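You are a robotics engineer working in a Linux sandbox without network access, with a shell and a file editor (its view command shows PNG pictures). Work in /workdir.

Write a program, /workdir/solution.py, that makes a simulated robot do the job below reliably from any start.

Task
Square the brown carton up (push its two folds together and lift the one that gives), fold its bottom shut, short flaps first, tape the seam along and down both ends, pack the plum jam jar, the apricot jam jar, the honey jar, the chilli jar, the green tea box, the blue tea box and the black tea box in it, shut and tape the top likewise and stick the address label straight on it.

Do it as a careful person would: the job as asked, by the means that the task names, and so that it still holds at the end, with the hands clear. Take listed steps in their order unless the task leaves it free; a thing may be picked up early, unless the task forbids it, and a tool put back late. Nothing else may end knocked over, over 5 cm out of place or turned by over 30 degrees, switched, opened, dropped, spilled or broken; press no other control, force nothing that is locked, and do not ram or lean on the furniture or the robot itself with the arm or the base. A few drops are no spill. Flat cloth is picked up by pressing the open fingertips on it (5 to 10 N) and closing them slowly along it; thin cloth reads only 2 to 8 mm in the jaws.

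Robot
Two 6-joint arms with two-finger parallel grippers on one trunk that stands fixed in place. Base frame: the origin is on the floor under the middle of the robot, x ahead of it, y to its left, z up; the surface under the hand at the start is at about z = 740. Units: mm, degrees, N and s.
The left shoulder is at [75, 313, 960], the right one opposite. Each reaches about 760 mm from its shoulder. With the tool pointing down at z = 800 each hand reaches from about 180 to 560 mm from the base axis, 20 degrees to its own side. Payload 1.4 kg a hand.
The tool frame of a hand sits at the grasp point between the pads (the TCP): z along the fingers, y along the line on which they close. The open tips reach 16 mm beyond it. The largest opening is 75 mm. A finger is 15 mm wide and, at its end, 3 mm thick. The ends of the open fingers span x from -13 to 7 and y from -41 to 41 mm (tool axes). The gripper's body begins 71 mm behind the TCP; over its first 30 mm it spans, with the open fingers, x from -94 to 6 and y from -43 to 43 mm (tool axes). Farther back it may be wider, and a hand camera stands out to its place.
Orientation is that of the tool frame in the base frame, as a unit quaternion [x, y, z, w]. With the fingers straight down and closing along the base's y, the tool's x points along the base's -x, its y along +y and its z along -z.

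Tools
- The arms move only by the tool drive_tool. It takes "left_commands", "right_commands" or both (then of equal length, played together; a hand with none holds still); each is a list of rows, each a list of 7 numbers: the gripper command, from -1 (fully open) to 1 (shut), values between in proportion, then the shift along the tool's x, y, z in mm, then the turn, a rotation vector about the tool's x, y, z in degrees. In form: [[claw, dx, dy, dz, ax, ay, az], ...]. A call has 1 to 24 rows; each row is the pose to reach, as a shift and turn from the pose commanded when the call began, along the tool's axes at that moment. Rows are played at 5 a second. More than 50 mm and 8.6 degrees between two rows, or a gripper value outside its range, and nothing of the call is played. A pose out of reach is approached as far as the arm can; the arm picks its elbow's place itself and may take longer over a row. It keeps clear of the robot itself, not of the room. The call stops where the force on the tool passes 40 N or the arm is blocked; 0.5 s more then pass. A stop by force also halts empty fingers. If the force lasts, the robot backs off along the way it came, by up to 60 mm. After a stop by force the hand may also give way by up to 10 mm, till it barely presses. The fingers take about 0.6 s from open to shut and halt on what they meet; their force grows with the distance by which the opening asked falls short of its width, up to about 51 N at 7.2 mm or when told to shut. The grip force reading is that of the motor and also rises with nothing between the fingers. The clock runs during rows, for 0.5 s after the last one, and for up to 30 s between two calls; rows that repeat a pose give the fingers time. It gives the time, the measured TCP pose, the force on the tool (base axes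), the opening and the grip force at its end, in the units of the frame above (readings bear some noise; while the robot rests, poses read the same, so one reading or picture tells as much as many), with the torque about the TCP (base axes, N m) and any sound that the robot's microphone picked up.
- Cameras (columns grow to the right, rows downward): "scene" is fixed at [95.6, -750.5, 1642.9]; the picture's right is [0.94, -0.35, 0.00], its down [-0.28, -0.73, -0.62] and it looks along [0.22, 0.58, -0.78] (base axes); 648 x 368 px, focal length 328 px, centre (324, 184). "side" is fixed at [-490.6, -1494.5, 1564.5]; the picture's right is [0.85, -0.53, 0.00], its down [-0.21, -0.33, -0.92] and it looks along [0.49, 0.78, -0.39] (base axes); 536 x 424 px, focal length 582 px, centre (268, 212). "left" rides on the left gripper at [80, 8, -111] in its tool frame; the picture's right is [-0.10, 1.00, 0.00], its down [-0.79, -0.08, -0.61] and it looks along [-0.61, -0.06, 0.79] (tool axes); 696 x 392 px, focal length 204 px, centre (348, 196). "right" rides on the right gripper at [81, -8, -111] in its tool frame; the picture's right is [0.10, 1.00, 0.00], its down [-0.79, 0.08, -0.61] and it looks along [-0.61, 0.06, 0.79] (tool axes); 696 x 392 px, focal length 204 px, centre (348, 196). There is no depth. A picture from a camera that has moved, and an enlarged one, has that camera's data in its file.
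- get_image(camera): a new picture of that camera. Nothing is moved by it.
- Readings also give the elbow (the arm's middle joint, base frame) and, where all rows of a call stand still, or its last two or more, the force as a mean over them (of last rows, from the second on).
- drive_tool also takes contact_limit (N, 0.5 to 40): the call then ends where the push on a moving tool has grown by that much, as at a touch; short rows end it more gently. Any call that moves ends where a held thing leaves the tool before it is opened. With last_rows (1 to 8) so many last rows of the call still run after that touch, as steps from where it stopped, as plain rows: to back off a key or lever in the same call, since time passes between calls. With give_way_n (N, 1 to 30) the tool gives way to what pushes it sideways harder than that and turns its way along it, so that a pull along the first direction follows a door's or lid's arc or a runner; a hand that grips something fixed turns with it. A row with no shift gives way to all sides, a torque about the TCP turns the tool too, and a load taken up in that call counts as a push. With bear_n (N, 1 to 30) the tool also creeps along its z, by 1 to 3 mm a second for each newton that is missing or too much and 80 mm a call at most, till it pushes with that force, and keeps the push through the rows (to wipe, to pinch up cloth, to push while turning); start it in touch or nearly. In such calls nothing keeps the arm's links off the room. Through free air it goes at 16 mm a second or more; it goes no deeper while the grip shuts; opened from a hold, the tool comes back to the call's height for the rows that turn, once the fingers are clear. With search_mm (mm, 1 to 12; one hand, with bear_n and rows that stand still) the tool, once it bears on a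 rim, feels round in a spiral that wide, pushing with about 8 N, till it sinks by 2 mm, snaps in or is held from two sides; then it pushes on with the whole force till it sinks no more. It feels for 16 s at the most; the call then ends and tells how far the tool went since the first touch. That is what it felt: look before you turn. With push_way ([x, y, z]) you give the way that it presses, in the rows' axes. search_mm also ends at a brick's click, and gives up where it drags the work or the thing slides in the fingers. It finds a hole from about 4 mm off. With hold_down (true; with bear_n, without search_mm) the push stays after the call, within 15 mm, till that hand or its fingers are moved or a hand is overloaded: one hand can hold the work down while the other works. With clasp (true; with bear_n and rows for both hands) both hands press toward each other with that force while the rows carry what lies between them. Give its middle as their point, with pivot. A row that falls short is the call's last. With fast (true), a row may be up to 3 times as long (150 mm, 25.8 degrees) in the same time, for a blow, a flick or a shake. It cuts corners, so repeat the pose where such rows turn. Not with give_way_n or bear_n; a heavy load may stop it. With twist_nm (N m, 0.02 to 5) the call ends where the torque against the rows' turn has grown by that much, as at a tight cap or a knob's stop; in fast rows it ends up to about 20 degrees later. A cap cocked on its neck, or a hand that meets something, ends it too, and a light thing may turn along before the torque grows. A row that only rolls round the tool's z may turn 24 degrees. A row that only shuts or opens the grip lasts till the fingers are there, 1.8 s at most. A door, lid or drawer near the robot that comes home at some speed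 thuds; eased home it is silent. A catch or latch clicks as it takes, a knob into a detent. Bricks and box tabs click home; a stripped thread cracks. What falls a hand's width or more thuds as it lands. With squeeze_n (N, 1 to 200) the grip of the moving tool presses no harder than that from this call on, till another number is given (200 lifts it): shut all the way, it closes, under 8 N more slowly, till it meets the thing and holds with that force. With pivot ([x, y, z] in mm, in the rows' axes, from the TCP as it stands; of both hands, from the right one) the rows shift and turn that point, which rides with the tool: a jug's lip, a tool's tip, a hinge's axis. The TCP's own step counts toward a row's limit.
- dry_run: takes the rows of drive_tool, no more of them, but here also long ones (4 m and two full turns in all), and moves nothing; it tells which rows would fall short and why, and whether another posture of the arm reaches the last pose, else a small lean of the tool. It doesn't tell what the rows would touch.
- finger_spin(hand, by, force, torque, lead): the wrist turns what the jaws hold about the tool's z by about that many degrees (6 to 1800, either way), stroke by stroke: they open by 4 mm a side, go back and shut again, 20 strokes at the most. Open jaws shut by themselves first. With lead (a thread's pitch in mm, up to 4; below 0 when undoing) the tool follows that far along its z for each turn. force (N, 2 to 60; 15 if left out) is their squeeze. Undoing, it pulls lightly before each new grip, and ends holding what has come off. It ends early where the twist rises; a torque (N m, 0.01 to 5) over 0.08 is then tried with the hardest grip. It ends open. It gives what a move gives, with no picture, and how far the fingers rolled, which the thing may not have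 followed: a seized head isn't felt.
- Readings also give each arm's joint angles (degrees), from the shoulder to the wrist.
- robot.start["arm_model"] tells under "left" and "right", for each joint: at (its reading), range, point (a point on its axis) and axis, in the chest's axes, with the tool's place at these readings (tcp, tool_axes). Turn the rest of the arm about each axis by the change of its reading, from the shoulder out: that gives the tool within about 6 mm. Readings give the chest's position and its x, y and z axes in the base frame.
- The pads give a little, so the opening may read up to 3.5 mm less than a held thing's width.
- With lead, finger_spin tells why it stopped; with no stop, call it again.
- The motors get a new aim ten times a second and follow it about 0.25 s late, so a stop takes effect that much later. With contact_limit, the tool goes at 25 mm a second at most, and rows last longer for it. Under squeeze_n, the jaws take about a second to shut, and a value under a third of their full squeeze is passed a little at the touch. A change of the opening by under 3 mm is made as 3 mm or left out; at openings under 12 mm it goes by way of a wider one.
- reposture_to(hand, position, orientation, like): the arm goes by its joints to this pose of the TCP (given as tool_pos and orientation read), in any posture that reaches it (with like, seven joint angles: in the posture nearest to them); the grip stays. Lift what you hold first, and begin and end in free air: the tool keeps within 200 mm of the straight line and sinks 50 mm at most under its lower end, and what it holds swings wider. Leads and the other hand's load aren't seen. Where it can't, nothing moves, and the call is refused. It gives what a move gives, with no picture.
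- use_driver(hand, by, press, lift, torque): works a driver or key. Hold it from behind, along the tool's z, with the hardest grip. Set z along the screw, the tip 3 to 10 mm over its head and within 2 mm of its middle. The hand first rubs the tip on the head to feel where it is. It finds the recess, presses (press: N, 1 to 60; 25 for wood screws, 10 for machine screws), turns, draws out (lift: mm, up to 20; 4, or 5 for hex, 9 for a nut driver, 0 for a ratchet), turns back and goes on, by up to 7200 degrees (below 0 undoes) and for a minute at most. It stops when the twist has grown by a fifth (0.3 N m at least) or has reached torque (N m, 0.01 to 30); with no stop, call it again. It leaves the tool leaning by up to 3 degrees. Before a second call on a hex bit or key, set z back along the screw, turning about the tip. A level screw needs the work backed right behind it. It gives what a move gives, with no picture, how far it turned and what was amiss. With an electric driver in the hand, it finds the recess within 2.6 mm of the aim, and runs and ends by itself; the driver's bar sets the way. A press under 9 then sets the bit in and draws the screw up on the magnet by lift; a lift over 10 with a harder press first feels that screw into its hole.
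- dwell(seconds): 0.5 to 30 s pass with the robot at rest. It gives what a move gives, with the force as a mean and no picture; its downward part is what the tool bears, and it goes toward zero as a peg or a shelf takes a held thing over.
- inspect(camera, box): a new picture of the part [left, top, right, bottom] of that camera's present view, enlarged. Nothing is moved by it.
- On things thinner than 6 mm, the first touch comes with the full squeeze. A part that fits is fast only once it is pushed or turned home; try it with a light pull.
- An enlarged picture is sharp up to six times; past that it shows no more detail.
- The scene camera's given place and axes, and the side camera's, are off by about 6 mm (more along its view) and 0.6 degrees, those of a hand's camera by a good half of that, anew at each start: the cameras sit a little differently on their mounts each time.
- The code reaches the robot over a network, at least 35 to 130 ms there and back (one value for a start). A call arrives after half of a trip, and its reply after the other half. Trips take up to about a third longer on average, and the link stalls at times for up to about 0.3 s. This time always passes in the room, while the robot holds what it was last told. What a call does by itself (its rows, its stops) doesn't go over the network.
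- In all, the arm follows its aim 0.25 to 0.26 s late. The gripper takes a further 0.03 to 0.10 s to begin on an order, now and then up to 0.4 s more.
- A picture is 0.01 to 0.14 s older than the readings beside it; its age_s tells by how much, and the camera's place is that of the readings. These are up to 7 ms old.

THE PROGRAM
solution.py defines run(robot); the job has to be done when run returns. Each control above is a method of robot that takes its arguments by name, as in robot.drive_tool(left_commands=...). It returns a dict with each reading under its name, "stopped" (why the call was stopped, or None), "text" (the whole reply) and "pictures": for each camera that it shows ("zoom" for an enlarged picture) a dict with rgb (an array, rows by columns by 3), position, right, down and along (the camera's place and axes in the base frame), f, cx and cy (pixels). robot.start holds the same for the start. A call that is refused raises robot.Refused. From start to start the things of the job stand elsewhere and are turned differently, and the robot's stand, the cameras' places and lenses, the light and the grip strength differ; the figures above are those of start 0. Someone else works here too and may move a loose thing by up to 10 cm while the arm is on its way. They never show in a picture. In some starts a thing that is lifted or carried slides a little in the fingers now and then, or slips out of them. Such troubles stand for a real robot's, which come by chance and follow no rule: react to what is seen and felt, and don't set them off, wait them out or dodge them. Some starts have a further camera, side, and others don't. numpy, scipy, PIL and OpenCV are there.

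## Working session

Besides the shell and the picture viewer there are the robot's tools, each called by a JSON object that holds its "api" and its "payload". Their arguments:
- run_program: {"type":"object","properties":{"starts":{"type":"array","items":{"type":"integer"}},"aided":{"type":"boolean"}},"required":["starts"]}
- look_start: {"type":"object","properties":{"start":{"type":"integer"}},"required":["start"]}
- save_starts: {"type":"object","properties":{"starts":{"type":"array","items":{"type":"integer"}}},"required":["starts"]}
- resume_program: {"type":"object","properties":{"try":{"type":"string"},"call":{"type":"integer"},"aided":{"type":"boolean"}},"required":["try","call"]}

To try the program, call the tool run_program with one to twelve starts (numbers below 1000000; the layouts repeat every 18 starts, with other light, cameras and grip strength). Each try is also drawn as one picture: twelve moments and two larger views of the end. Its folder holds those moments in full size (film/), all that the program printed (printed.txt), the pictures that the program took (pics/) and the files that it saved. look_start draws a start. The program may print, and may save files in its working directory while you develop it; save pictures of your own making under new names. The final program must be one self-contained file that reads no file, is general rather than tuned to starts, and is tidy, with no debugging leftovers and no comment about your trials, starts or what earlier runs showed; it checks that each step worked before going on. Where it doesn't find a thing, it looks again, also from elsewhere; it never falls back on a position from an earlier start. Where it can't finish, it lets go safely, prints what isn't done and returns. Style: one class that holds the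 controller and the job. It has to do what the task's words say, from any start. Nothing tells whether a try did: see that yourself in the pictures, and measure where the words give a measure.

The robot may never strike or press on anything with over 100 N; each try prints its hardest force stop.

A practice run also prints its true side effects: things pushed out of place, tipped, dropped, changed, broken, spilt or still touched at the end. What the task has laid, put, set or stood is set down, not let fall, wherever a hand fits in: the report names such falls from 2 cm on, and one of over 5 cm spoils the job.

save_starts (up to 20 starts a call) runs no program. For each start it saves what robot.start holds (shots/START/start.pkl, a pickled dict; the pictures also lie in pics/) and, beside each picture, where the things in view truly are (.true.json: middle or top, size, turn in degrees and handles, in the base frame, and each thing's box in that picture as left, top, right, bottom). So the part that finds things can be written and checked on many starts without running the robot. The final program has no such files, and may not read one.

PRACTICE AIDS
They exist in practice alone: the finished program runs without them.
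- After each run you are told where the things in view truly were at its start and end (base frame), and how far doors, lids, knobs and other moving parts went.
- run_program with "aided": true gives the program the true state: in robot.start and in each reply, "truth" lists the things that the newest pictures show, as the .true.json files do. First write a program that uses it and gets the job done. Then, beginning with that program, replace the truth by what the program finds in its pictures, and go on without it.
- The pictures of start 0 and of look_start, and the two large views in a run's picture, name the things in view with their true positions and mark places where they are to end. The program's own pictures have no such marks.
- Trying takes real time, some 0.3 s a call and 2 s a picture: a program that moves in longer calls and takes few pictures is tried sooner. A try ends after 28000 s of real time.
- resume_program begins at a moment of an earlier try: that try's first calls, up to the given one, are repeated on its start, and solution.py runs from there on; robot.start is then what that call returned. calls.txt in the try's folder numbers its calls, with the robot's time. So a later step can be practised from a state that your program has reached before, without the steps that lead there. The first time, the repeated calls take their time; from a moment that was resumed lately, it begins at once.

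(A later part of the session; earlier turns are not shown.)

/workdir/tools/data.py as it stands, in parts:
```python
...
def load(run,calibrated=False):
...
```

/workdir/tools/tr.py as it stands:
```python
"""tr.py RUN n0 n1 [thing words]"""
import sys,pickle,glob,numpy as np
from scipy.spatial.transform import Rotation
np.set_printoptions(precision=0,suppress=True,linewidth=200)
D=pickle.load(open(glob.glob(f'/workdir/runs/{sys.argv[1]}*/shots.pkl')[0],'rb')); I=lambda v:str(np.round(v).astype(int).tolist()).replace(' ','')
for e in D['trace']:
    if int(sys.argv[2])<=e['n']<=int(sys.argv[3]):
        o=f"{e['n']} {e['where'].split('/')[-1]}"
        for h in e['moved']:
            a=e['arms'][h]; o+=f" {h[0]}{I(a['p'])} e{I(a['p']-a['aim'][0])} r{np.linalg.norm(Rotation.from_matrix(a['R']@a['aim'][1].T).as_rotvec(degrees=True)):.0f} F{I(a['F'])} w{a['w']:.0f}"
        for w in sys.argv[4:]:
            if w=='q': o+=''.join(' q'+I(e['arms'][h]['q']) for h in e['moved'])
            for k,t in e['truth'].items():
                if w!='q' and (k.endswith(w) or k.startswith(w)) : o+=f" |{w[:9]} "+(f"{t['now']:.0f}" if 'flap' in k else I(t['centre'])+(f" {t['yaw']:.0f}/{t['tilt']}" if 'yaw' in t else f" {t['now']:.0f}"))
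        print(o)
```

```bash
cd /workdir; cat > tools/flapsat.py <<'E'
import sys,pickle,glob,numpy as np
for f in sorted(glob.glob(f'/workdir/runs/{sys.argv[1]}*/shots.pkl')):
    D=pickle.load(open(f,'rb')); last={}; out=[]; prev=''
    for e in D['trace']:
        w=e['where'].split('/')[-1].split(':')[0]
        for k,t in e['truth'].items():
            if k.endswith('flap'): last[k[13:].split()[0][0]+k[13:].split()[1][0]]=t['now']
        if w=='crease_short_flaps' and not (out and e['n']-out[-1][0]<9):
            s='b' if last.get('bb',0)<45 else 't'
            out.append((e['n'],s,[round(last.get(c+s,99),1) for c in 'bflr']))
        if out and e['n']-out[-1][0]==2 and w=='crease_short_flaps':
            out[-1]+=([int(np.linalg.norm(a['p']-a['aim'][0])) for a in e['arms'].values()],[int(np.linalg.norm(a['F'])) for a in e['arms'].values()])
    print(f.split('/')[3],*out[:3])
E
python tools/flapsat.py 082; python tools/flapsat.py 077; python tools/tr.py 082_start80 600 609 "back top flap" "front top flap" | cut -c1-200;python tools/tr.py 082_start80 384 394 "back top flap" "front top flap" | cut -c1-200
```

```text
082_start80 (194, 'b', [0.0, 0.2, 0.0, 0.0], [3, 4], [4, 6]) (249, 'b', [-0.0, 12.1, 72.0, 85.3], [7, 12], [0, 5]) (617, 't', [2.8, 1.0, 0.6, 0.2], [46, 56], [37, 14])
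082_start83 (176, 'b', [0.1, 0.0, 0.4, -0.0], [5, 4], [4, 5]) (528, 't', [1.4, 1.1, -0.0, 0.6], [15, 26], [6, 8])
082_start89 (209, 'b', [0.0, 1.1, 0.2, -0.2], [6, 4], [6, 5]) (535, 't', [1.3, 1.2, 0.8, 0.3], [13, 15], [7, 7])
082_start90 (260, 'b', [-0.0, 0.3, -0.0, 0.0], [2, 3], [6, 5]) (591, 't', [0.7, 0.8, -0.9, 1.1], [12, 11], [7, 7])
082_start91 (207, 'b', [0.0, 1.0, 0.7, -1.0], [5, 5], [4, 5]) (545, 't', [0.7, 0.7, 1.6, 0.2], [8, 10], [6, 6])
082_start92 (194, 'b', [0.0, 0.1, 0.2, 0.7], [3, 7], [5, 5]) (531, 't', [0.9, 0.7, 3.0, 0.1], [6, 9], [5, 6])
082_start93 (247, 'b', [-1.0, 0.0, 0.8, 3.9], [3, 4], [4, 5]) (584, 't', [0.9, 1.1, 0.5, 0.1], [18, 12], [7, 7])
082_start94 (219, 'b', [0.0, 0.2, 0.2, 0.2], [3, 4], [5, 5]) (595, 't', [0.9, 0.5, 0.5, 0.2], [8, 14], [6, 7])
082_start95 (191, 'b', [-0.1, 0.0, 1.2, 0.7], [7, 5], [4, 4]) (551, 't', [1.5, 0.4, 1.5, 0.1], [10, 17], [8, 7])
082_start96 (224, 'b', [0.0, 0.1, 1.0, -0.4], [5, 4], [4, 5])
082_start97 (207, 'b', [0.0, 0.0, 0.4, -0.0], [4, 5], [5, 5]) (556, 't', [1.2, 1.0, -0.1, 0.1], [9, 13], [6, 7])
082_start99 (207, 'b', [0.0, 0.1, 0.1, 0.1], [4, 2], [4, 4]) (582, 't', [1.2, 0.8, 0.8, 0.5], [15, 9], [7, 7])
077_start66
077_start67 (196, 'b', [0.0, 1.2, -0.5, 1.5], [5, 7], [5, 4])
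077_start68 (186, 'b', [0.0, 1.1, -0.0, 0.0], [4, 3], [5, 5]) (552, 't', [1.3, 1.0, 0.3, 0.4], [13, 16], [6, 7])
077_start69 (181, 'b', [0.0, 0.1, -1.5, 1.4], [6, 3], [4, 5]) (535, 't', [1.5, 0.9, 1.3, 0.4], [15, 12], [7, 7])
077_start70 (228, 'b', [0.2, 1.2, -0.3, 0.2], [9, 5], [5, 4]) (577, 't', [0.7, 1.0, 0.9, 0.5], [23, 13], [8, 7])
077_start71 (191, 'b', [0.0, 1.1, -0.6, 1.1], [8, 4], [5, 4]) (535, 't', [0.9, 0.9, 0.7, 0.2], [10, 23], [6, 8])
077_start72 (236, 'b', [-0.0, 0.1, 0.6, 0.1], [7, 6], [5, 5]) (572, 't', [0.9, 0.7, -0.1, 1.2], [10, 11], [6, 7])
077_start73 (188, 'b', [0.0, 1.2, -0.0, 0.0], [6, 6], [5, 4]) (495, 't', [0.9, 1.0, 2.7, 0.1], [9, 9], [5, 6])
077_start74 (193, 'b', [0.0, 1.2, -1.1, 1.5], [4, 5], [4, 5]) (531, 't', [0.8, 1.0, 1.5, 0.1], [8, 9], [6, 6])
077_start75 (224, 'b', [0.1, 0.1, -1.0, 1.5], [3, 4], [5, 4]) (574, 't', [0.9, 0.5, -0.2, 0.2], [9, 14], [6, 7])
077_start76 (275, 'b', [0.1, 0.6, -0.0, -1.0], [6, 4], [4, 4]) (671, 't', [0.7, 0.8, 0.7, 0.2], [10, 11], [6, 7])
077_start77 (213, 'b', [0.1, 0.9, -0.1, 0.7], [8, 4], [5, 5]) (558, 't', [1.2, 0.6, 6.1, 0.6], [10, 20], [6, 7])
600 drag_to:1660 l[433,164,948] e[-2,2,-3] r1 F[1,1,2] w49 |back top  0 |front top 1
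601 settle:874 l[437,162,951] e[2,0,0] r1 F[2,0,0] w49 |back top  0 |front top 1
602 drag_to:1661 l[448,154,915] e[-2,2,0] r0 F[0,0,1] w49 |back top  0 |front top 1
603 jaws:881 l[448,151,915] e[-1,-1,0] r0 F[-3,1,4] w3 |back top  -0 |front top 1
604 jaws:881 l[448,151,915] e[-1,-1,0] r0 F[-2,2,4] w3 |back top  -0 |front top 1
605 drag_to:1663 l[461,37,916] e[7,9,2] r3 F[-4,4,-3] w3 |back top  3 |front top 1
606 settle:874 l[461,37,916] e[7,9,2] r3 F[-1,5,-1] w3 |back top  3 |front top 1
607 jaws:881 l[454,27,916] e[0,-1,2] r0 F[-1,2,-1] w26 |back top  5 |front top 1
608 drag_to:1667 l[435,40,982] e[4,-5,4] r1 F[1,1,0] w26 |back top  3 |front top 1
609 move:971 l[379,7,996] e[-2,-1,3] r0 F[-2,2,-2] w0 |back top  3 |front top 1
384 drag_to:1661 l[384,40,915] e[-1,2,0] r0 F[0,0,1] w49 |back top  0 |front top 1
385 jaws:881 l[385,39,915] e[0,0,1] r0 F[0,-2,4] w3 |back top  0 |front top 1
386 jaws:881 l[385,39,915] e[0,0,1] r0 F[0,0,4] w3 |back top  0 |front top 1
387 drag_to:1663 l[442,153,915] e[0,-1,1] r1 F[-2,0,-2] w3 |back top  0 |front top 1
388 settle:874 l[443,154,914] e[1,0,0] r1 F[-2,0,-2] w3 |back top  0 |front top 1
389 jaws:881 l[441,154,914] e[-1,0,0] r1 F[-2,0,-2] w26 |back top  0 |front top 1
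390 drag_to:1667 l[421,168,979] e[3,-3,1] r1 F[0,0,-1] w26 |back top  0 |front top 1
391 move:971 l[333,129,1009] e[1,1,0] r0 F[2,-1,1] w0 |back top  0 |front top 1
393 move:971 l[293,319,1021] e[-2,-1,1] r0 F[1,0,1] w0 |back top  0 |front top 1
394 move:971 r[353,-92,998] e[0,2,1] r0 F[-2,-1,-1] w0 |back top  0 |front top 1
```

```bash
cd /workdir; cat src/h_tape.py; python tools/tr.py 082_start96 262 306 q | cut -c1-200
```

```text
    # ------------------------------------------------------------ the tape gun

    def gun_room(self, places, grip):
        """The right hand's room at the gun's handle, for each place of the gun."""
        poses = [placed(grip, x, GUN_HEIGHT) for x in places]
        blocks = self.surroundings() + self.things(self.gun)
        return np.minimum(self.room(self.right, poses, blocks, 49),
                          self.room(self.right, [moved(pose, 45 * Z) for pose in poses], blocks, 49))

    def parking(self):
        """A place out of the way where the hand can take the gun by either grip."""
        places = vec(*product(range(200, 560, 20), range(-640, -200, 20), [*range(-140, -30, 10), *range(30, 141, 10)]))
        balls = gun_balls(places)
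        blocks = self.surroundings() + self.things(self.gun) + self.reserved()
        free = np.min([gap(balls, block).min(1) for block in blocks], 0)
        keep = self.on_table(balls[:, 4:], 15).all(1) & (free > 12)
        places, balls, free = places[keep], balls[keep], free[keep]
        room = np.min([free, self.gun_room(places, MOVING_GRIP), self.gun_room(places, TAPING_GRIP)], 0)
        cost = 6 * ~self.on_table(balls, 0).all(1) + .01 * abs(places - self.gun.x) @ (1, 1, 2)
        best = np.argsort(cost - np.minimum(room, 28))[:200]
        room = np.minimum(room[best], self.apart(balls[best], self.swept(self.right)[None]).min(1))
        if room.max(initial=0) < 4:
            raise RuntimeError("there is no place for the tape gun")
        return places[best[(np.minimum(room, 28) - cost[best]).argmax()]]

    def take_gun(self, grip):
        arm, gun = self.right, self.gun
        was = gun.x
        hover = self.reachable(arm, backed(placed(grip, was, GUN_HEIGHT), 85, grip=60))
        self.move(arm, hover, hold=2)
        self.find_gun([self.photo(arm)])
        if length(gun.x[:2] - was[:2]) > 25:
            raise RuntimeError("the tape gun is not where it was")
        self.stay(arm, hover)
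        pose = placed(grip, gun.x, GUN_HEIGHT)
        self.drive(arm, backed(pose, 52, grip=49), step=20, settle=1)
        self.take(arm, gun, pose, 23, 200, lambda: self.note_grip(grip))

    def lay_gun(self, x):
        arm, gun = self.right, self.gun
        self.move(arm, moved(placed(gun.grip, x, GUN_HEIGHT), 45 * Z), step=20)
        self.put(arm, placed(gun.grip, x, GUN_HEIGHT), 28)
        gun.x = x

    def move_gun(self, x):
        """Lay the gun at a place, by a grip that the hand can reach at both ends."""
        grip = max((MOVING_GRIP, TAPING_GRIP), key=lambda grip: self.gun_room([self.gun.x, x], grip).min())
        self.take_gun(grip)
        self.lay_gun(x)
        self.find_gun([self.photo(self.right)])

    def return_gun(self):
        gun = self.gun
        for _ in range(3):
            if length(gun.x[:2] - gun.home[:2]) < 15 and abs(wrap(gun.x[2] - gun.home[2])) < 6:
                return
            self.move_gun(gun.home)
        raise RuntimeError("the tape gun doesn't stay in its place")

    def park_gun(self):
        """Lay the gun where it is out of the way and can be taken for taping, unless it lies so."""
        for _ in range(3):
            balls = gun_balls(self.gun.x[None])
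            room = min(self.gun_room([self.gun.x], TAPING_GRIP)[0],
                       self.apart(balls, self.swept(self.right)[None]).min(),
                       *[gap(balls, block).min() for block in self.reserved()])
            if room > 0:
                return
            self.move_gun(self.parking())

    def check_grip(self):
        """Measure how the gun lies in the fingers, from the outline of its roll."""
        arm, gun = self.right, self.gun
        view = self.photo(arm)
        hand = self.true_pose(arm, view.q)

        def grip(x):
            return Pose(gun.grip.p + x[:3], Rotation.from_rotvec(x[3:], degrees=True).as_matrix() @ gun.grip.R)

        def shape(x):
            return [(GUN_ROLL - grip(x).p) @ grip(x).R @ hand.R.T + hand.p]

        best = max((fit([view], "tape", shape, vec(0, 0, 0, 0, pitch, 0), (5, 3, 5, 2, 7, 2), reaches=(22, 14, 8, 4, 3))
                    for pitch in (0, -7, 7)), key=lambda one: one.support)
        if best.support < .55:
            raise RuntimeError("the tape gun doesn't lie right in the hand")
        self.note_grip(grip(best.x))

    def note_grip(self, grip):
        self.gun.grip = grip
        self.carry(self.right, np.c_[(GUN_BALLS[:, :3] - grip.p) @ grip.R, GUN_BALLS[:, 3]], GUN_WEIGHT,
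                   (GUN_CENTRE - grip.p) @ grip.R, (ROLLER - grip.p) @ grip.R)

    def roll(self, *stages, **options):
        self.work(right=[rolling(self.gun.grip, *stage) for stage in stages], **{"step": 8, "hold": 1, **options})

    def start_tape(self, height):
        """Take the gun and roll it up the right end wall, till the tape is heard to run."""
        self.park_gun()
        self.take_gun(TAPING_GRIP)
        self.site, roller = (self.carton.x, height), self.right.point
        self.approach(right=rolling(self.gun.grip, -200, 50, 85), step=20, hold=3)
        self.check_grip()
        if length(self.right.point - roller) > 20:
            raise RuntimeError("the tape gun has turned in the fingers")
        self.roll((-175, -20, 92), (-150, -46, 94), step=20, settle=2)
        self.ripped = False
        self.roll((-130, -46, 94), (-130, -46, 94, 6.5 * Y), (-130, -46, 94, 6.5 * Y), (-130, -10, 94, 6.5 * Y))
        if not self.ripped:
            self.roll((-150, -10, 94), (-190, 20, 88), step=20)
            raise RuntimeError("the tape doesn't take on the wall")

    def tape(self, height):
        """Roll the tape up one end wall, along the seam and down the other, and cut it there."""
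        arm, gun, roll = self.right, self.gun, self.roll

        def roller():
            p, R = self.pose(arm)[:2]
            return (p + R @ arm.point - (*self.carton.x[:2], TABLE + height)) @ rot(Z, self.carton.x[2])

        self.attempt(self.start_tape, [arm], height)
        for z in range(-5, 40, 5):
            roll((-130, z, 94, 2 * Y))
            if roller()[1] > -119:
                break
        roll((-112, 16, 92), (-110, 14, 92, -6.5 * Z), step=6)
        roll((-60, 14, 86, -8 * Z), (-15, 14, 84, -10 * Z))
        self.work([sweeping(FAR, 90), sweeping(FAR, 90, 0, 25), moved(anchoring(30), 25 * Y), anchoring(10)])
        self.work([anchoring(0), anchoring(0, 15)], step=8, hold=1)
        roll((60, 14, 62, -8 * Z), (108, 14, 45, -6.5 * Z), turn=3)
        roll((112, 14, 42), (130, 14, 42), (138, 0, 42), (134, -10, 42))
        roll((131, -10, 42, -6.5 * Y), (131, -10, 42, -6.5 * Y), (131, -46, 40, -6.5 * Y))
        roll((131, -46, 58, -3 * Y), turn=3)
        roll((140, -50, 58), (180, -50, 58))
        roll((180, 50, 62), (60, 50, 80), (-170, 50, 90), step=20, hold=3)
        self.check_hold(arm)
        with suppress(RuntimeError):
            self.check_grip()
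        self.work([anchoring(0), anchoring(40)])
        self.carton.maybe = [(carton_at(self.carton.x, 0, FLAP_STAGES[3]), self.carton.stance)]
        self.rest(self.left)
        self.lay_gun(gun.x)

    def check_tape(self, height):
        """Look from both ends for the strip: all along the seam, and down both end walls."""
        carton, views = self.carton, []
        spots = [(vec(0, y, height + 2), Z) for y in range(-100, 101, 25)]
        spots += [(vec(0, end * 123.5, height - down), end * Y) for end in (-1, 1) for down in (12, 28)]

        def shows(view, point, normal):
            points = place([point + np.outer((-45, -9, 9, 45), X)], carton.x)[0]
            pixels = project(view, points)
            red, _, blue = sample(view.colour, pixels).T + .01
            brighter, bluer = (values[1:3].sum() / values[::3].sum() for values in (red, blue / red))
            facing = unit(view.p - points[1]) @ rot(Z, carton.x[2]) @ normal > .15
            return facing and not sample(view.hidden, pixels, 1.0).any() and brighter - bluer > .13

        for count in (1, 2):
            for arm in (self.right, self.left):
                target, end = place([vec(0, -80 * arm.side, height - 10)], carton.x)[0], carton.x[2] - 90 * arm.side
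                views += self.photos(arm, target, 280, count, rises=(30, 55), turns=(end - 46, end - 10), squint=45)
                self.rest(arm)
            self.find_carton(*self.arms, views=views)
            bare = [normal for point, normal in spots if not any(shows(view, point, normal) for view in views)]
            if len(bare) < 2 and all(normal is Z for normal in bare) and carton.x[6:].min() > 75:
                return
        raise RuntimeError("the tape is not all on")
262 jaws:881 l[389,62,987] e[-4,-4,-4] r1 F[-5,5,1] w3 q[33,-8,141,-25,83,-1]
263 jaws:881 l[389,62,987] e[-4,-4,-4] r1 F[-4,5,1] w3 q[33,-8,141,-25,83,-1]
264 pinch_flap:1715 l[363,29,971] e[-4,-2,-3] r2 F[-4,3,6] w3 q[54,1,144,-39,115,-35]
265 fold_bottom:1773 l[355,15,947] e[-2,-1,0] r1 F[0,-1,5] w3 q[62,22,146,-70,129,-68]
266 wait:887
267 fold_bottom:1775 l[364,27,969] e[-2,-2,-3] r1 F[0,-1,1] w3 q[55,3,144,-43,118,-40]
268 fold_bottom:1776 l[367,29,976] e[0,-2,1] r1 F[-1,-1,-2] w26 q[54,1,144,-40,116,-36]
269 fold_bottom:1777 l[316,51,995] e[1,-4,8] r2 F[1,0,0] w26 q[61,-13,151,-33,123,-34]
270 fold_bottom:1779 l[387,3,1030] e[0,-1,1] r1 F[-3,0,-2] w45 q[41,9,93,35,91,4]
271 shut_far_flap:1724 l[377,-7,949] e[9,14,4] r5 F[-3,2,22] w45 q[47,12,107,18,100,6]
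272 shut_far_flap:1725 r[493,-215,1020] e[3,-1,4] r2 F[-2,-1,-2] w75 q[9,31,54,75,74,-40]
273 move:971 r[392,-172,1036] e[-1,-1,-1] r0 F[3,0,1] w0 q[8,18,73,76,58,-13]
275 move:971 r[248,-139,1036] e[0,-1,2] r0 F[0,0,1] w0 q[28,-52,139,39,86,93]
277 move:971 r[517,-422,911] e[-28,57,65] r27 F[-4,1,0] w60 q[-9,33,80,50,95,-81]
278 move:971 r[544,-482,848] e[0,-3,2] r0 F[-3,1,0] w60 q[-15,48,69,52,96,-112]
280 take_gun:1842 r[541,-480,815] e[-1,-2,1] r0 F[-4,1,0] w49 q[-15,53,67,53,95,-111]
281 take:1297 r[542,-484,763] e[-1,1,1] r0 F[-1,0,1] w49 q[-15,58,69,46,95,-112]
282 jaws:881 r[544,-484,763] e[1,1,1] r0 F[2,1,5] w22 q[-15,58,69,46,95,-112]
283 jaws:881 r[544,-484,763] e[1,0,1] r0 F[3,0,4] w22 q[-15,58,69,46,95,-112]
284 take:1304 r[546,-483,797] e[3,2,-5] r1 F[2,-1,-4] w22 q[-15,52,73,44,96,-112]
285 move:971 r[640,-289,1032] e[41,-83,-132] r26 F[0,0,-4] w22 q[-8,30,72,20,50,-40]
286 recover:2077 r[625,-303,1071] e[3,0,2] r2 F[0,0,-5] w22 q[-10,27,70,24,48,-43]
287 resume:822
288 move:971 r[546,-483,811] e[2,1,4] r1 F[0,0,-4] w22 q[-15,50,73,45,95,-112]
289 put:1314 r[543,-484,786] e[0,1,4] r0 F[-1,0,-3] w22 q[-15,53,75,41,96,-113]
290 settle:874 r[546,-485,784] e[3,0,2] r1 F[0,0,-3] w22 q[-15,53,75,40,96,-113]
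291 put:1316 r[545,-485,765] e[2,0,6] r1 F[-4,1,-3] w22 q[-16,58,69,46,95,-113]
292 put:1320 r[545,-485,765] e[2,0,3] r1 F[0,0,-2] w22 q[-16,58,69,46,95,-113]
293 jaws:881 r[544,-484,765] e[1,1,3] r1 F[-2,2,0] w44 q[-16,58,69,46,95,-113]
294 put:1323 r[542,-485,801] e[-1,0,-6] r1 F[3,-1,0] w44 q[-15,52,73,45,96,-111]
295 move:971 r[295,-318,1021] e[0,2,1] r0 F[2,-1,0] w0 q[-6,-8,101,74,87,-2]
296 move:971 r[542,-475,848] e[1,-2,1] r0 F[-2,1,1] w60 q[-14,51,64,59,96,-111]
298 take_gun:1842 r[540,-480,816] e[-3,-1,2] r0 F[0,0,1] w49 q[-15,53,67,54,96,-112]
299 settle:874 r[546,-479,816] e[3,0,3] r1 F[-3,1,0] w49 q[-15,53,67,53,95,-112]
300 take:1297 r[544,-484,763] e[0,2,1] r0 F[0,0,1] w49 q[-15,59,68,46,95,-113]
301 jaws:881 r[546,-485,763] e[2,1,1] r0 F[0,0,3] w22 q[-16,59,68,46,95,-113]
302 jaws:881 r[546,-485,763] e[2,1,1] r0 F[1,1,3] w22 q[-16,59,68,46,95,-113]
303 take:1304 r[541,-485,796] e[-3,1,-6] r2 F[3,0,-4] w22 q[-15,45,89,26,97,-112]
304 move:971 r[635,-289,1028] e[36,-82,-137] r26 F[0,1,-3] w22 q[-7,28,78,15,50,-41]
305 recover:2077 r[622,-300,1069] e[6,2,5] r3 F[0,1,-6] w22 q[-10,24,76,18,48,-43]
306 resume:822
```

```bash
cd /workdir; cat src/c_motion.py; sed -n 1,12p runs/082_start96/calls.txt | cut -c1-200; grep -E "^ *(28[4-6]|303|304)\b" runs/082_start96/calls.txt | cut -c1-600
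```

```text
class Packer:
    """The controller of both arms, their cameras, and the job."""

    def __init__(self, robot):
        self.robot = robot
        self.reply = robot.start
        self.random = np.random.default_rng(0)
        self.left, self.right = self.new_arm("left", -1), self.new_arm("right", 1)
        self.arms = (self.left, self.right)
        self.patience = 14      # how many more times a step may be tried again
        self.leans = cycle(((32, 1), (38, -4), (30, -3), (42, 1)))    # of the hands, for each try at opening the carton
        self.ripped = False     # whether tape has been heard to run off its roll
        self.surveyed = False
        self.table = None
        self.carton = None
        self.gun = None
        self.label = None
        self.goods = []
        self.site = None        # the place and height that work() counts poses from

    # ------------------------------------------------------------ arm control

    def new_arm(self, name, side):
        """errors: offsets of the joints (6), of the base (3) and of the camera's mount (3 + 3)."""
        arm = SimpleNamespace(name=name, side=side, errors=np.zeros(15), way=np.zeros(6), trim=np.zeros(6),
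                              casts=[], held=None)
        self.carry(arm)
        (p, R), picture = self.reading(arm)[:2], self.robot.start["pictures"][name]
        arm.camera = Pose(R.T @ (picture["position"] - p), R.T @ camera_axes(picture))
        arm.command = self.reading(arm)._replace(grip=min(self.width(arm), OPEN))
        arm.aim = self.pose(arm)._replace(grip=arm.command.grip)
        return arm

    @staticmethod
    def carry(arm, balls=np.zeros((0, 4)), weight=0.0, centre=np.zeros(3), point=vec(0, 0, 16)):
        """Tell an arm what it holds: its outline, its weight and where that acts, and its working point."""
        arm.cargo, arm.weight, arm.centre, arm.point = balls, weight, centre, point

    def other(self, arm):
        return self.right if arm is self.left else self.left

    def width(self, arm):
        return self.reply[arm.name + "_gripper_width"]

    def reading(self, arm):
        return Pose(vec(*self.reply[arm.name + "_tool_pos"]),
                    Rotation.from_quat(self.reply[arm.name + "_orientation"]).as_matrix())

    def joints(self, arm):
        return inverse(arm.side, *self.reading(arm)[:2])

    @staticmethod
    def true_pose(arm, q):
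        p, R, _ = forward(arm.side, q + arm.errors[:6] + SAG * gravity(q))
        return Pose(p + arm.errors[6:9], R)

    def pose(self, arm):
        return self.true_pose(arm, self.joints(arm) + PLAY * arm.way)

    @staticmethod
    def exact(arm, p, R):
        """The joint readings for true poses, whether within the limits or not."""
        q = inverse(arm.side, p - arm.errors[6:9], R) - arm.errors[:6]
        return q - SAG * gravity(q)

    def solve(self, arm, pose):
        """The joint readings that come nearest to a true pose."""
        q = self.exact(arm, pose.p, pose.R)
        if slack(q) > 2:
            return q

        def miss(x):
            got = self.true_pose(arm, x)
            return np.r_[got.p - pose.p, 1.5 * rotvec(got.R @ pose.R.T)]

        return least_squares(miss, np.clip(q, LOW + 2.1, HIGH - 2.1), bounds=(LOW + 2, HIGH - 2), xtol=1e-4).x

    def reachable(self, arm, pose, spare=6):
        """The pose, its wrist leant toward the shoulder as far as reach demands."""
        across = np.cross((pose.p - shoulder(arm.side)) * (1, 1, 0), Z)
        axes = rot(across, np.arange(0., 62, 2)) @ pose.R
        room = np.minimum(slack(self.exact(arm, pose.p, axes)), spare)
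        return pose._replace(R=axes[room.argmax()])

    @staticmethod
    def order(arm, q, force):
        """The pose to command so that the soft joints come to q and the tool exerts a force."""
        q = (q + arm.way * (FRICTION - PLAY) + DROOP * gravity(q) + arm.trim
             + yielding(arm.side, q, force, arm.point) + yielding(arm.side, q, Z * arm.weight, arm.centre))
        return Pose(*forward(arm.side, np.clip(q, LOW + (.5, .5, -4, .5, .5, .5), HIGH - (.5, .5, -4, .5, .5, .5)))[:2])

    def call(self, control, **arguments):
        try:
            reply = getattr(self.robot, control)(**arguments)
        except self.robot.Refused as refusal:
            raise RuntimeError(f"{control} was refused: {refusal}")
        if "left_tool_pos" in reply:
            self.reply = reply
            self.ripped |= any(line.startswith("heard") and "rip" in line for line in reply["text"].splitlines())
        return reply

    def send(self, orders, **options):
        """Play (arm, commanded poses) pairs together. Raises if a call ends before its last row.

        A loaded arm gets a pause at the end of each call, to catch up.
        """
        rows = [[] for _ in orders]
        for k in range(len(orders[0][1])):
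            spans = [(poses[k - 1] if k else arm.command, poses[k]) for arm, poses in orders]
            parts = int(max(max(length(b.p - a.p) / 49, length(rotvec(a.R.T @ b.R)) / 8.4) for a, b in spans)) + 1
            for row, (a, b) in zip(rows, spans):
                row += [between(a, b, (i + 1) / parts) for i in range(parts)]
        pause = 3 if len(rows[0]) > 24 and any(arm.weight for arm, _ in orders) else 0
        for first in range(0, len(rows[0]), 24 - pause):
            for (arm, _), row in zip(orders, rows):
                (p, R), part = arm.command[:2], row[first:first + 24 - pause]
                options[arm.name + "_commands"] = [
                    np.r_[1 - 2 * to.grip / OPEN, R.T @ (to.p - p), rotvec(R.T @ to.R)].tolist()
                    for to in part + part[-1:] * pause]
                arm.command = part[-1]
            reply = self.call("drive_tool", **options)
            short = [line for line in reply["text"].splitlines() if "out of reach" in line or "would meet" in line]
            if reply["stopped"] or short:
                for arm, _ in orders:
                    arm.command = self.reading(arm)._replace(grip=arm.command.grip)
                    arm.aim = self.pose(arm)._replace(grip=arm.command.grip)
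                raise RuntimeError(reply["stopped"] or short[0])

    def resume(self, arm):
        """In free air after a stop: make the commanded pose known again."""
        arm.command = self.reading(arm)._replace(grip=arm.command.grip)
        self.call("reposture_to", hand=arm.name, position=list(self.reply[arm.name + "_tool_pos"]),
                  orientation=list(self.reply[arm.name + "_orientation"]),
                  like=list(self.reply[arm.name + "_joint angles"]))

    def go(self, left=None, right=None, step=30, turn=6, hold=0, settle=0):
        """Move either hand or both along straight lines through true poses."""
        paths = [(arm, [arm.aim] + ([way] if isinstance(way, Pose) else list(way)))
                 for arm, way in zip(self.arms, (left, right)) if way is not None]
        stations = [[] for _ in paths]
        for k in range(1, len(paths[0][1])):
            for _, way in paths:
                if way[k].grip is None:
                    way[k] = way[k]._replace(grip=way[k - 1].grip)
            spans = [way[k - 1:k + 1] for _, way in paths]
            parts = int(max(max(length(b.p - a.p) / step, length(rotvec(a.R.T @ b.R)) / turn,
                                length(b.force - a.force) / 2) for a, b in spans) - 1e-6) + 1
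            for row, (a, b) in zip(stations, spans):
                row += [between(a, b, (i + 1) / parts) for i in range(parts)]
        orders = []
        for (arm, way), row in zip(paths, stations):
            arm.trim, last, poses = np.zeros(6), self.solve(arm, arm.aim), []
            for pose in row:
                q = self.solve(arm, pose)
                moves = abs(q - last) > .08
                arm.way, last = np.where(moves, np.sign(q - last), arm.way), np.where(moves, q, last)
                poses.append(self.order(arm, q, pose.force)._replace(grip=pose.grip))
            arm.aim = way[-1]
            orders.append((arm, poses + poses[-1:] * hold))
        self.send(orders)
        for _ in range(settle):
            self.settle(*[arm for arm, _ in paths])

    def work(self, left=None, right=None, **options):
        """As go, with poses in the frame of the present site."""
        self.go(*[way and [placed(pose, *self.site) for pose in ([way] if isinstance(way, Pose) else way)]
                  for way in (left, right)], **options)

    def drive(self, arm, way, **options):
        self.go(**{arm.name: way}, **options)

    def settle(self, *arms):
        """Take out what the joints' friction has left of the way to the aim."""
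        orders = []
        for arm in arms:
            q = self.solve(arm, arm.aim)
            now, goal = self.pose(arm), self.true_pose(arm, q)
            if length(now.p - goal.p) > 2.5 or length(rotvec(now.R.T @ goal.R)) > 1:
                error = q - self.joints(arm) - PLAY * arm.way
                moves = abs(error) > (.15, .25, .25, .3, .3, .5)
                arm.way, arm.trim = np.where(moves, np.sign(error), arm.way), arm.trim + .8 * error * moves
                orders.append((arm, [self.order(arm, q, arm.aim.force)._replace(grip=arm.aim.grip)] * 2))
        if orders:
            self.send(orders)

    def jaws(self, arm, width, squeeze=200):
        """Work the fingers alone and give their opening once they are at rest."""
        arm.aim = arm.aim._replace(grip=width)
        for _ in range(4):
            before = self.width(arm)
            self.send([(arm, [arm.command._replace(grip=width)])], squeeze_n=squeeze)
            if abs(self.width(arm) - before) < 1 or abs(self.width(arm) - width) < 1:
                break
        return self.width(arm)

    def wait(self, seconds):
        self.call("dwell", seconds=seconds)

    # ------------------------------------------------------------ keeping clear

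    def outline(self, arm, q, width):
        """The arm at N sets of joint readings, as convex groups of balls, each (N, count, 4)."""
        p, R, chain = forward(arm.side, q + arm.errors[:6])
        p = p + arm.errors[6:9]
        top, elbow, bend, wrist, centre = (point + arm.errors[6:9] for point in chain)
        hand = hand_balls(arm.side, width) + ([arm.cargo] if len(arm.cargo) else [])
        groups = [(p[:, None] + balls[:, :3] @ R.transpose(0, 2, 1), balls[:, 3]) for balls in hand]
        out = np.cross(unit(centre - wrist), level(arm.side * q[:, 0] + 90))
        for a, b, radius, count in ((centre + 50 * out, centre + 70 * out, 38, 2), (wrist, centre, 30, 3),
                                    (bend, wrist, 36, 5), (elbow, bend, 42, 2), (top, elbow, 35, 5)):
            groups.append((a[:, None] + (b - a)[:, None] * np.linspace(0, 1, count)[:, None], radius))
        return [np.dstack([points, np.broadcast_to(radius, points.shape[:2])]) for points, radius in groups]

    def clearances(self, arm, q, width, blocks, partner=True):
        """The room at N sets of joint readings to each of: the table, the robot's own parts and the blocks."""
        groups = self.outline(arm, q, width)
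        balls, front = np.hstack(groups), np.hstack(groups[:-3])
        room = [balls[..., 2] - balls[..., 3] - TABLE, gap(front, MAST) - 40]
        room += [gap(front, block) - 20 for block in (PLATFORM, *COLUMNS)]
        room += [gap(balls, block) for block in blocks]
        room.append(self.apart(front, groups[-1]) - 5)
        if partner:
            other = self.other(arm)
            theirs = np.hstack(self.outline(other, self.joints(other)[None], other.aim.grip))
            room.append(self.apart(balls[:, ::2], theirs[:, ::2]) - 55)
        return np.stack([each.min(1) for each in room], 1)

    @staticmethod
    def apart(a, b):
        distance = length(a[:, :, None, :3] - b[:, None, :, :3]) - a[:, :, None, 3] - b[:, None, :, 3]
        return distance.min(2)

    def route(self, arm, goal, width, margin=25):
        """Joint readings that lead from the arm's aim to a goal and keep clear of everything."""
        start, blocks = self.solve(arm, arm.aim), self.obstacles()
        ends = self.clearances(arm, np.array([start, goal]), width, blocks)
        ends = np.minimum(ends, np.maximum(ends.min(1, keepdims=True), 10))

        def densely(stops):
            return np.vstack([np.linspace(a, b, int(abs((b - a) * (1.6, 1.6, 1.3, 1, 1, .7)).max() / 6) + 2)[1:]
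                              for a, b in zip(stops, stops[1:])])

        def excess(path):
            """Near its ends a path may be as close to a thing as they are."""
            points = np.vstack([path, (path + np.vstack([start, path[:-1]])) / 2])
            from_ends = abs(points[:, None] - (start, goal)).max(2, keepdims=True)
            need = np.minimum((ends - 2 + .7 * np.maximum(from_ends - 3, 0)).min(1), margin)
            return np.maximum(need - self.clearances(arm, points, width, blocks), 0).max(1).sum() / 2

        def raised(q, height):
            p, R = self.true_pose(arm, q)[:2]
            return self.solve(arm, self.reachable(arm, Pose(p + Z * max(height - p[2], 10), R)))

        options, lifted = [[]], raised(start, 880)
        for height in (900, 970, 1030, 1090):
            a, middle, b = (raised(q, height) for q in (start, (start + goal) / 2, goal))
            options += [[middle], [lifted, middle], [a], [b], [a, b]]
        tried = []
        for attempt in range(300):
            if attempt < len(options):
                stops = options[attempt]
            else:
                stops = min(tried, key=lambda entry: entry[0])[1] or [(start + goal) / 2]
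                stops = stops if len(stops) > 2 or attempt % 3 else [stops[0], (stops[0] + stops[-1]) / 2, stops[-1]]
                stops = [np.clip(q + self.random.normal(0, 9, 6), LOW + 5, HIGH - 5) for q in stops]
            path = densely([start, *stops, goal])
            tried.append((excess(path), stops, path))
            if tried[-1][0] == 0:
                return path
        worst, _, path = min(tried, key=lambda entry: entry[0])
        if worst > 30:
            raise RuntimeError(f"the {arm.name} hand finds no free way")
        return path

    def move(self, arm, pose, step=45, hold=0, settle=0):
        """Take a hand to a pose by a way that keeps clear of everything. It opens halfway, or shuts at the end."""
        wide = max(arm.aim.grip, pose.grip or SHUT)
        path = self.route(arm, self.solve(arm, pose), max(wide, self.width(arm)))
        way = [self.true_pose(arm, q)._replace(grip=wide if 2 * k > len(path) else None)
               for k, q in enumerate(path[:-1])]
        self.drive(arm, way + [pose], step=step, turn=8, hold=hold, settle=settle)

    def approach(self, left=None, right=None, **options):
        """As move, with poses in the frame of the present site."""
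        for arm, pose in ((self.right, right), (self.left, left)):
            if pose:
                self.move(arm, placed(pose, *self.site), **options)

    def room(self, arm, poses, blocks, width=SHUT):
        """For each true pose, the least of the room round the arm and twice the slack of its joints."""
        q = self.exact(arm, vec(*[pose.p for pose in poses]), vec(*[pose.R for pose in poses]))
        room = 2 * slack(q)
        near = room > 0
        if near.any():
            room[near] = np.minimum(room[near], self.clearances(arm, q[near], width, blocks, False).min(1))
        return room

    def rest_pose(self, arm):
        p = shoulder(arm.side) + (235, -20 * arm.side, 60)
        return self.reachable(arm, Pose(p, leaning(-X, 10), None if len(arm.cargo) else SHUT))

    def stay(self, arm, pose):
        """Take a hand to a pose unless it is there."""
        if length(arm.aim.p - pose.p) > 30:
            self.move(arm, pose, hold=2)

    def rest(self, *arms):
        for arm in arms:
            self.stay(arm, self.rest_pose(arm))
1 3.0 s drive_tool
2 5.2 s drive_tool
3 5.2 s get_image
4 5.3 s get_image
5 8.6 s drive_tool
6 8.7 s get_image
7 12.1 s drive_tool
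8 12.2 s get_image
9 15.4 s drive_tool
10 15.4 s get_image
11 19.0 s drive_tool
12 19.1 s get_image
284 601.3 s drive_tool
285 607.2 s drive_tool
286 608.8 s drive_tool
303 636.3 s drive_tool
304 642.2 s drive_tool
```

```bash
cd /workdir; ls runs/082_start96 | tr '\n' ' '; sed -n 75,101p src/dev.py; cat src/mk.sh; python tools/tr.py 082_start96 340 392 q "red tape gun"| cut -c1-200 | grep -v "jaws\|settle\|put:"; python tools/tr.py 082_start99 562 582 q | cut -c1-200
```

```text
calls.txt film film.png pics printed.txt shots.pkl solution.py state_fail.txt state_s1.txt state_s2.txt state_s3.txt state_t285.txt state_t304.txt state_t323.txt state_t343.txt state_t388.txt state_t445.txt state_t465.txt state_t485.txt state_t522.txt state_t548.txt state_t604.txt state_t624.txt     def label_in_hand(s):
        r = super().label_in_hand(); print(f"  [{s.n}|{len(s.shots)}] label in hand {FITS[-1].x} support {FITS[-1].support:.2f}"); return r
    def label_carton(s):
        try: super().label_carton()
        finally: print('  label', FITS[-1].x, round(FITS[-1].support, 2), 'carton', s.carton.x[:3], s.truth.get('address label'))
    def attempt(s, step, *a):
        def guarded(*b):
            try: return step(*b)
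            except RuntimeError as e:
                fr = [f for f in traceback.extract_tb(e.__traceback__) if f.name not in ('go', 'work', 'drive', 'send', 'call', 'guarded')]
                print(f"  !! [{s.n}|{len(s.shots)}] " + '/'.join(f'{f.name}:{f.lineno}' for f in fr[-4:]))
                raise
        return super().attempt(guarded, *a)
    def true_good(s, x):
        G = [(length(vec(*t['centre'][:2]) - x[:2]), k, t) for k, t in s.truth.items() if k.endswith((' jar', 'tea box'))]
        if not G: return ''
        _, k, t = min(G, key=lambda g: g[0]); return f"{k.split()[0]} e={(x[:2] - t['centre'][:2]).round()} z={t['centre'][2]:.0f}" + (f" yaw e={wrap(x[2] - t['yaw'], 180):.0f}" if 'tea' in k else '') + (f" tilt {t['tilt']}" if t['tilt'] else '')
    def recover(s, arms):
        s.show('trouble'); s.mark(f't{s.n}'); super().recover(arms)
    def survey(s):
        super().survey(); print('  table', vars(s.table), 'carton', s.carton.x, '|', '; '.join(s.true_good(g.x) for g in s.goods))
        for a in s.arms: print('  ', a.errors)
def run(robot):
    d = Dev(robot, globals().get('STATE'))
    try: main(d)
    except Exception: print(traceback.format_exc()[-1500:]); d.show('FAIL'); d.mark('fail')
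    d.save(); print(' ' * 2500)
#!/bin/bash
# mk.sh final | mk.sh MAINFILE [run state]
cd /workdir; cat src/[a-k]_*.py > solution.py
if [ "$1" = final ]; then cat src/z_run.py >> solution.py; exit; fi
cat src/dev.py >> solution.py
if [ -n "$2" ]; then f=$(ls runs/$2*/state_$3.txt); echo "STATE='$(cut -d' ' -f2 $f)'" >> solution.py; echo "resume $(dirname $f) call $(cut -d' ' -f1 $f)"; fi
cat $1 >> solution.py
342 take:1304 r[529,-482,797] e[-3,4,-5] r3 F[4,0,-4] w22 q[-15,43,95,23,97,-117] |red tape  [560,-518,808] -76/11
343 move:971 r[632,-299,1010] e[33,-92,-154] r30 F[0,0,-3] w22 q[-8,28,80,14,52,-44] |red tape  [643,-333,981] -93/70
344 recover:2077 r[619,-311,1051] e[5,1,4] r3 F[0,1,-6] w22 q[-10,23,80,17,50,-46] |red tape  [632,-346,1020] -87/72
345 resume:822 |red tape  [623,-344,1010] -93/70
346 move:971 r[535,-485,812] e[3,1,5] r4 F[0,0,-4] w22 q[-15,41,94,23,97,-116] |red tape  [565,-520,826] -78/14
353 move:971 r[297,-318,1021] e[2,2,1] r0 F[2,0,1] w0 q[-6,-7,100,74,87,-2]
354 move:971 r[523,-458,847] e[-1,-3,5] r1 F[-3,0,0] w60 q[-19,46,69,49,105,57] |red tape  [562,-521,769] -76/0
356 take_gun:1842 r[520,-466,812] e[-5,1,1] r1 F[0,0,0] w49 q[-20,50,71,45,105,57] |red tape  [562,-521,769] -76/0
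358 take:1297 r[528,-482,766] e[-1,2,4] r0 F[-4,2,0] w49 q[-21,56,70,39,104,55] |red tape  [562,-521,769] -76/0
362 take:1304 r[528,-483,795] e[0,1,-7] r1 F[0,1,-5] w22 q[-21,54,67,44,104,55] |red tape  [562,-520,793] -75/2
363 move:971 r[550,-483,812] e[2,0,5] r1 F[-4,2,-4] w22 q[-20,58,56,51,106,61] |red tape  [580,-523,813] -81/1
371 move:971 r[511,-485,898] e[-43,-4,52] r98 F[3,-2,1] w50 q[-18,57,39,73,100,-16]
372 move:971 r[551,-480,837] e[-2,1,-9] r1 F[5,-3,1] w60 q[-15,56,56,62,95,-110] |red tape  [582,-525,769] -81/0
373 move:971 r[553,-480,837] e[-1,1,-10] r1 F[4,-1,-1] w60 q[-15,56,56,62,95,-111] |red tape  [582,-525,769] -81/0
375 take_gun:1842 r[548,-477,808] e[-3,2,-5] r1 F[1,1,0] w49 q[-14,56,62,56,95,-112] |red tape  [582,-525,769] -81/0
377 take:1297 r[551,-488,766] e[-1,-1,4] r1 F[0,0,0] w49 q[-15,60,64,48,96,-112] |red tape  [582,-525,769] -81/0
381 take:1304 r[551,-486,794] e[-1,1,-8] r1 F[0,0,-5] w22 q[-16,58,61,54,95,-113] |red tape  [580,-524,795] -81/1
382 move:971 r[645,-290,1038] e[46,-83,-126] r26 F[4,-2,-3] w22 q[-8,31,70,20,49,-41] |red tape  [656,-323,1003] -97/70
383 move:971 r[601,-206,1157] e[2,0,-7] r1 F[4,-1,-2] w22 q[-5,21,73,8,33,-14] |red tape  [618,-222,1112] -69/88
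385 start_tape:1912 r[585,-195,1053] e[2,1,-9] r2 F[2,-1,-4] w22 q[-4,20,98,-17,33,-5] |red tape  [597,-208,1005] 157/88
387 start_tape:1914 r[540,-157,1076] e[-27,26,-22] r15 F[1,0,-5] w22 q[-1,15,97,-5,30,3] |red tape  [544,-166,1027] 158/86
388 start_tape:1916 r[596,-205,1140] e[-4,3,8] r2 F[-3,2,-6] w22 q[-5,19,81,-1,31,-12] |red tape  [614,-220,1097] -31/90
389 recover:2077 l[371,-21,1119] e[16,-10,131] r28 F[1,-1,0] w45 q[50,-5,107,8,105,4] |red tape  [613,-220,1095] -36/90
390 resume:822 |red tape  [613,-220,1095] -36/90
391 recover:2077 r[588,-228,1152] e[4,0,-9] r1 F[0,0,-7] w22 q[-8,19,78,6,29,-13] |red tape  [605,-243,1106] -83/89
392 resume:822 |red tape  [599,-242,1098] -158/88
562 move:971 r[327,-173,1026] e[-1,1,0] r0 F[0,-1,1] w0 q[12,-5,101,58,66,7]
564 move:971 r[296,-322,1023] e[1,-2,3] r0 F[0,1,-1] w0 q[-5,-6,99,73,89,-7]
565 move:971 r[567,-139,983] e[3,0,5] r1 F[-2,0,-1] w0 q[16,56,21,74,71,-38]
566 move:971 l[325,205,990] e[43,156,9] r26 F[-1,0,-1] w62 q[22,-8,109,54,96,4]
567 recover:2077 l[317,207,1043] e[1,0,5] r0 F[0,0,-1] w70 q[23,-8,97,66,96,4]
568 resume:822
569 jaws:881 r[560,-140,919] e[-4,-1,-58] r6 F[4,1,0] w25 q[16,59,29,71,71,-39]
570 recover:2077 r[561,-151,982] e[4,-2,-43] r5 F[4,1,1] w25 q[14,49,35,67,71,-39]
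571 resume:822
572 move:971 l[295,320,1018] e[0,0,-2] r1 F[0,0,0] w0 q[-4,-5,99,74,90,-6]
573 move:971 r[290,-321,1021] e[-5,-1,1] r1 F[2,0,1] w0 q[-5,-6,99,74,89,-6]
574 move:971 l[367,92,986] e[0,-1,0] r0 F[-2,1,0] w0 q[23,9,97,46,61,-9]
576 move:971 l[295,321,1022] e[0,1,2] r0 F[1,1,0] w0 q[-4,-6,99,75,91,-5]
577 move:971 r[350,-175,1031] e[1,0,0] r0 F[-2,-1,-2] w0 q[17,3,90,64,70,-23]
579 move:971 r[294,-321,1020] e[-1,-1,0] r0 F[1,0,1] w0 q[-4,-6,100,72,89,-6]
580 move:971 r[564,-138,982] e[2,2,4] r1 F[-5,-1,-2] w0 q[16,54,25,72,72,-37]
581 move:971 l[282,52,981] e[-1,1,1] r1 F[2,0,0] w70 q[52,-11,119,31,101,11]
582 crease_short_flaps:1687 l[291,47,911] e[0,2,-3] r1 F[0,0,2] w70 r[555,-141,895] e[-4,-3,-14] r2 F[5,1,1] w0 q[51,-4,130,14,101,10] q[16,48,56,51,72,-37]
```

```bash
cd /workdir; sed -n 1,206p src/a_geometry.py | sed -n '1,140p'
```

```text
"""Make up a carton, pack seven goods in it, tape it shut and label it.

Units are mm, degrees, N and s. Poses are planned in a frame that the hand
cameras measure; the arms' readings are calibrated against it at the start.
"""
from collections import namedtuple
from contextlib import suppress
from itertools import cycle, product
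from types import SimpleNamespace

import cv2
import numpy as np
from scipy.optimize import least_squares
from scipy.spatial.transform import Rotation

# ---------------------------------------------------------------- geometry

X, Y, Z = np.eye(3)
TABLE = 740.0
OPEN, SHUT = 75.0, 0.0

# A place of the tool: position, axes, opening (None keeps it) and the force that it is to exert.
Pose = namedtuple("Pose", "p R grip force", defaults=(None, np.zeros(3)))
# A block: middle, axes and half sizes.
Block = namedtuple("Block", "p R half")


def vec(*values):
    return np.array(values, float)


def sin(angle):
    return np.sin(np.radians(angle))


def cos(angle):
    return np.cos(np.radians(angle))


def length(v):
    return np.linalg.norm(v, axis=-1)


def unit(v):
    return v / np.maximum(length(v), 1e-9)[..., None]


def heading(v):
    return np.degrees(np.arctan2(v[..., 1], v[..., 0]))


def level(angle):
    """The level direction with that heading."""
    return np.stack([cos(angle), sin(angle), np.zeros_like(angle, float)], -1)


def wrap(angle, period=360):
    return (angle + period / 2) % period - period / 2


def rot(axis, angle):
    return Rotation.from_rotvec(unit(axis) * np.radians(angle)[..., None]).as_matrix()


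def rotvec(R):
    return Rotation.from_matrix(R).as_rotvec(degrees=True)


def frame(z, x):
    """Axes with the given z, and x as near as can be to the given one."""
    z = unit(z)
    x = unit(x - z * np.sum(z * x, -1, keepdims=True))
    return np.stack([x, np.cross(z, x), np.broadcast_to(z, x.shape)], -1)


def leaning(toward, angle, x=None):
    """A tool that points down, its wrist leant toward a level direction."""
    return frame(-Z * cos(angle) - toward * sin(angle), toward if x is None else x)


def between(a, b, t):
    turn = Rotation.from_rotvec(rotvec(a.R.T @ b.R) * t, degrees=True).as_matrix()
    return Pose(a.p + (b.p - a.p) * t, a.R @ turn, b.grip, a.force + (b.force - a.force) * t)


def moved(pose, shift, **changes):
    return pose._replace(**{"p": pose.p + shift, "force": np.zeros(3), **changes})


def backed(pose, distance, **changes):
    """The pose drawn back along its fingers."""
    return moved(pose, -pose.R[:, 2] * distance, **changes)


def touching(point, R, grip=SHUT, force=0.0, normal=Z, span=0.0):
    """The pose in which the fingertips bear on the plane through a point and push into it."""
    corners = vec(*product((-6, 7), (-3 - span / 2, 3 + span / 2), (0,))) @ R.T
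    return Pose(point - 16 * R[:, 2] - normal * (corners @ normal).min(), R, grip, -normal * force)


CUBE = vec(*product((-1, 1), repeat=3))


def corners(block, grow=0.0):
    return block.p + (CUBE * (block.half + grow)) @ block.R.T


def cylinder(radius, low, high, sides=16):
    ring = level(np.arange(sides) * 360 / sides) * radius
    return np.vstack([ring + Z * low, ring + Z * high])


def gap(balls, block):
    """Distance of balls (x, y, z, radius) from a block, negative inside."""
    out = abs((balls[..., :3] - block.p) @ block.R) - block.half
    return length(np.maximum(out, 0)) + np.minimum(out.max(-1), 0) - balls[..., 3]


# ---------------------------------------------------------------- the arms

LOW = vec(-148, -88, 22, -88, 2, -118)
HIGH = vec(173, 118, 162, 88, 178, 118)
WRIST_TO_TCP = vec(43.9, 0, 166.3)
STIFFNESS = vec(80, 80, 80, 11, 10.5, 10)       # N m per radian
FRICTION = vec(.34, .88, .82, .75, .8, .7)      # by this a joint trails its command
PLAY = vec(-.13, 0, 0, -.06, -.15, -.22)        # by this a link trails its motor
SAG = vec(0, .45, .6, .5, -.5, 0)               # of the links, per unit of gravity load
DROOP = vec(0, 0, -.3, -.2, .5, 0)              # of the motors, likewise
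PLATFORM = Block(vec(0, 0, 420), np.eye(3), vec(150, 420, 420))
MAST = Block(vec(-60, 0, 1200), np.eye(3), vec(60, 60, 600))
COLUMNS = [Block(vec(60, y, 900), np.eye(3), vec(50, 50, 70)) for y in (-300, 300)]


def shoulder(side):
    """side is 1 for the right arm and -1 for the left."""
    return vec(60, -300 * side, 960)


def forward(side, q):
    """Tool position, tool axes and the chain (shoulder, elbow, bend, wrist, wrist centre)."""
```

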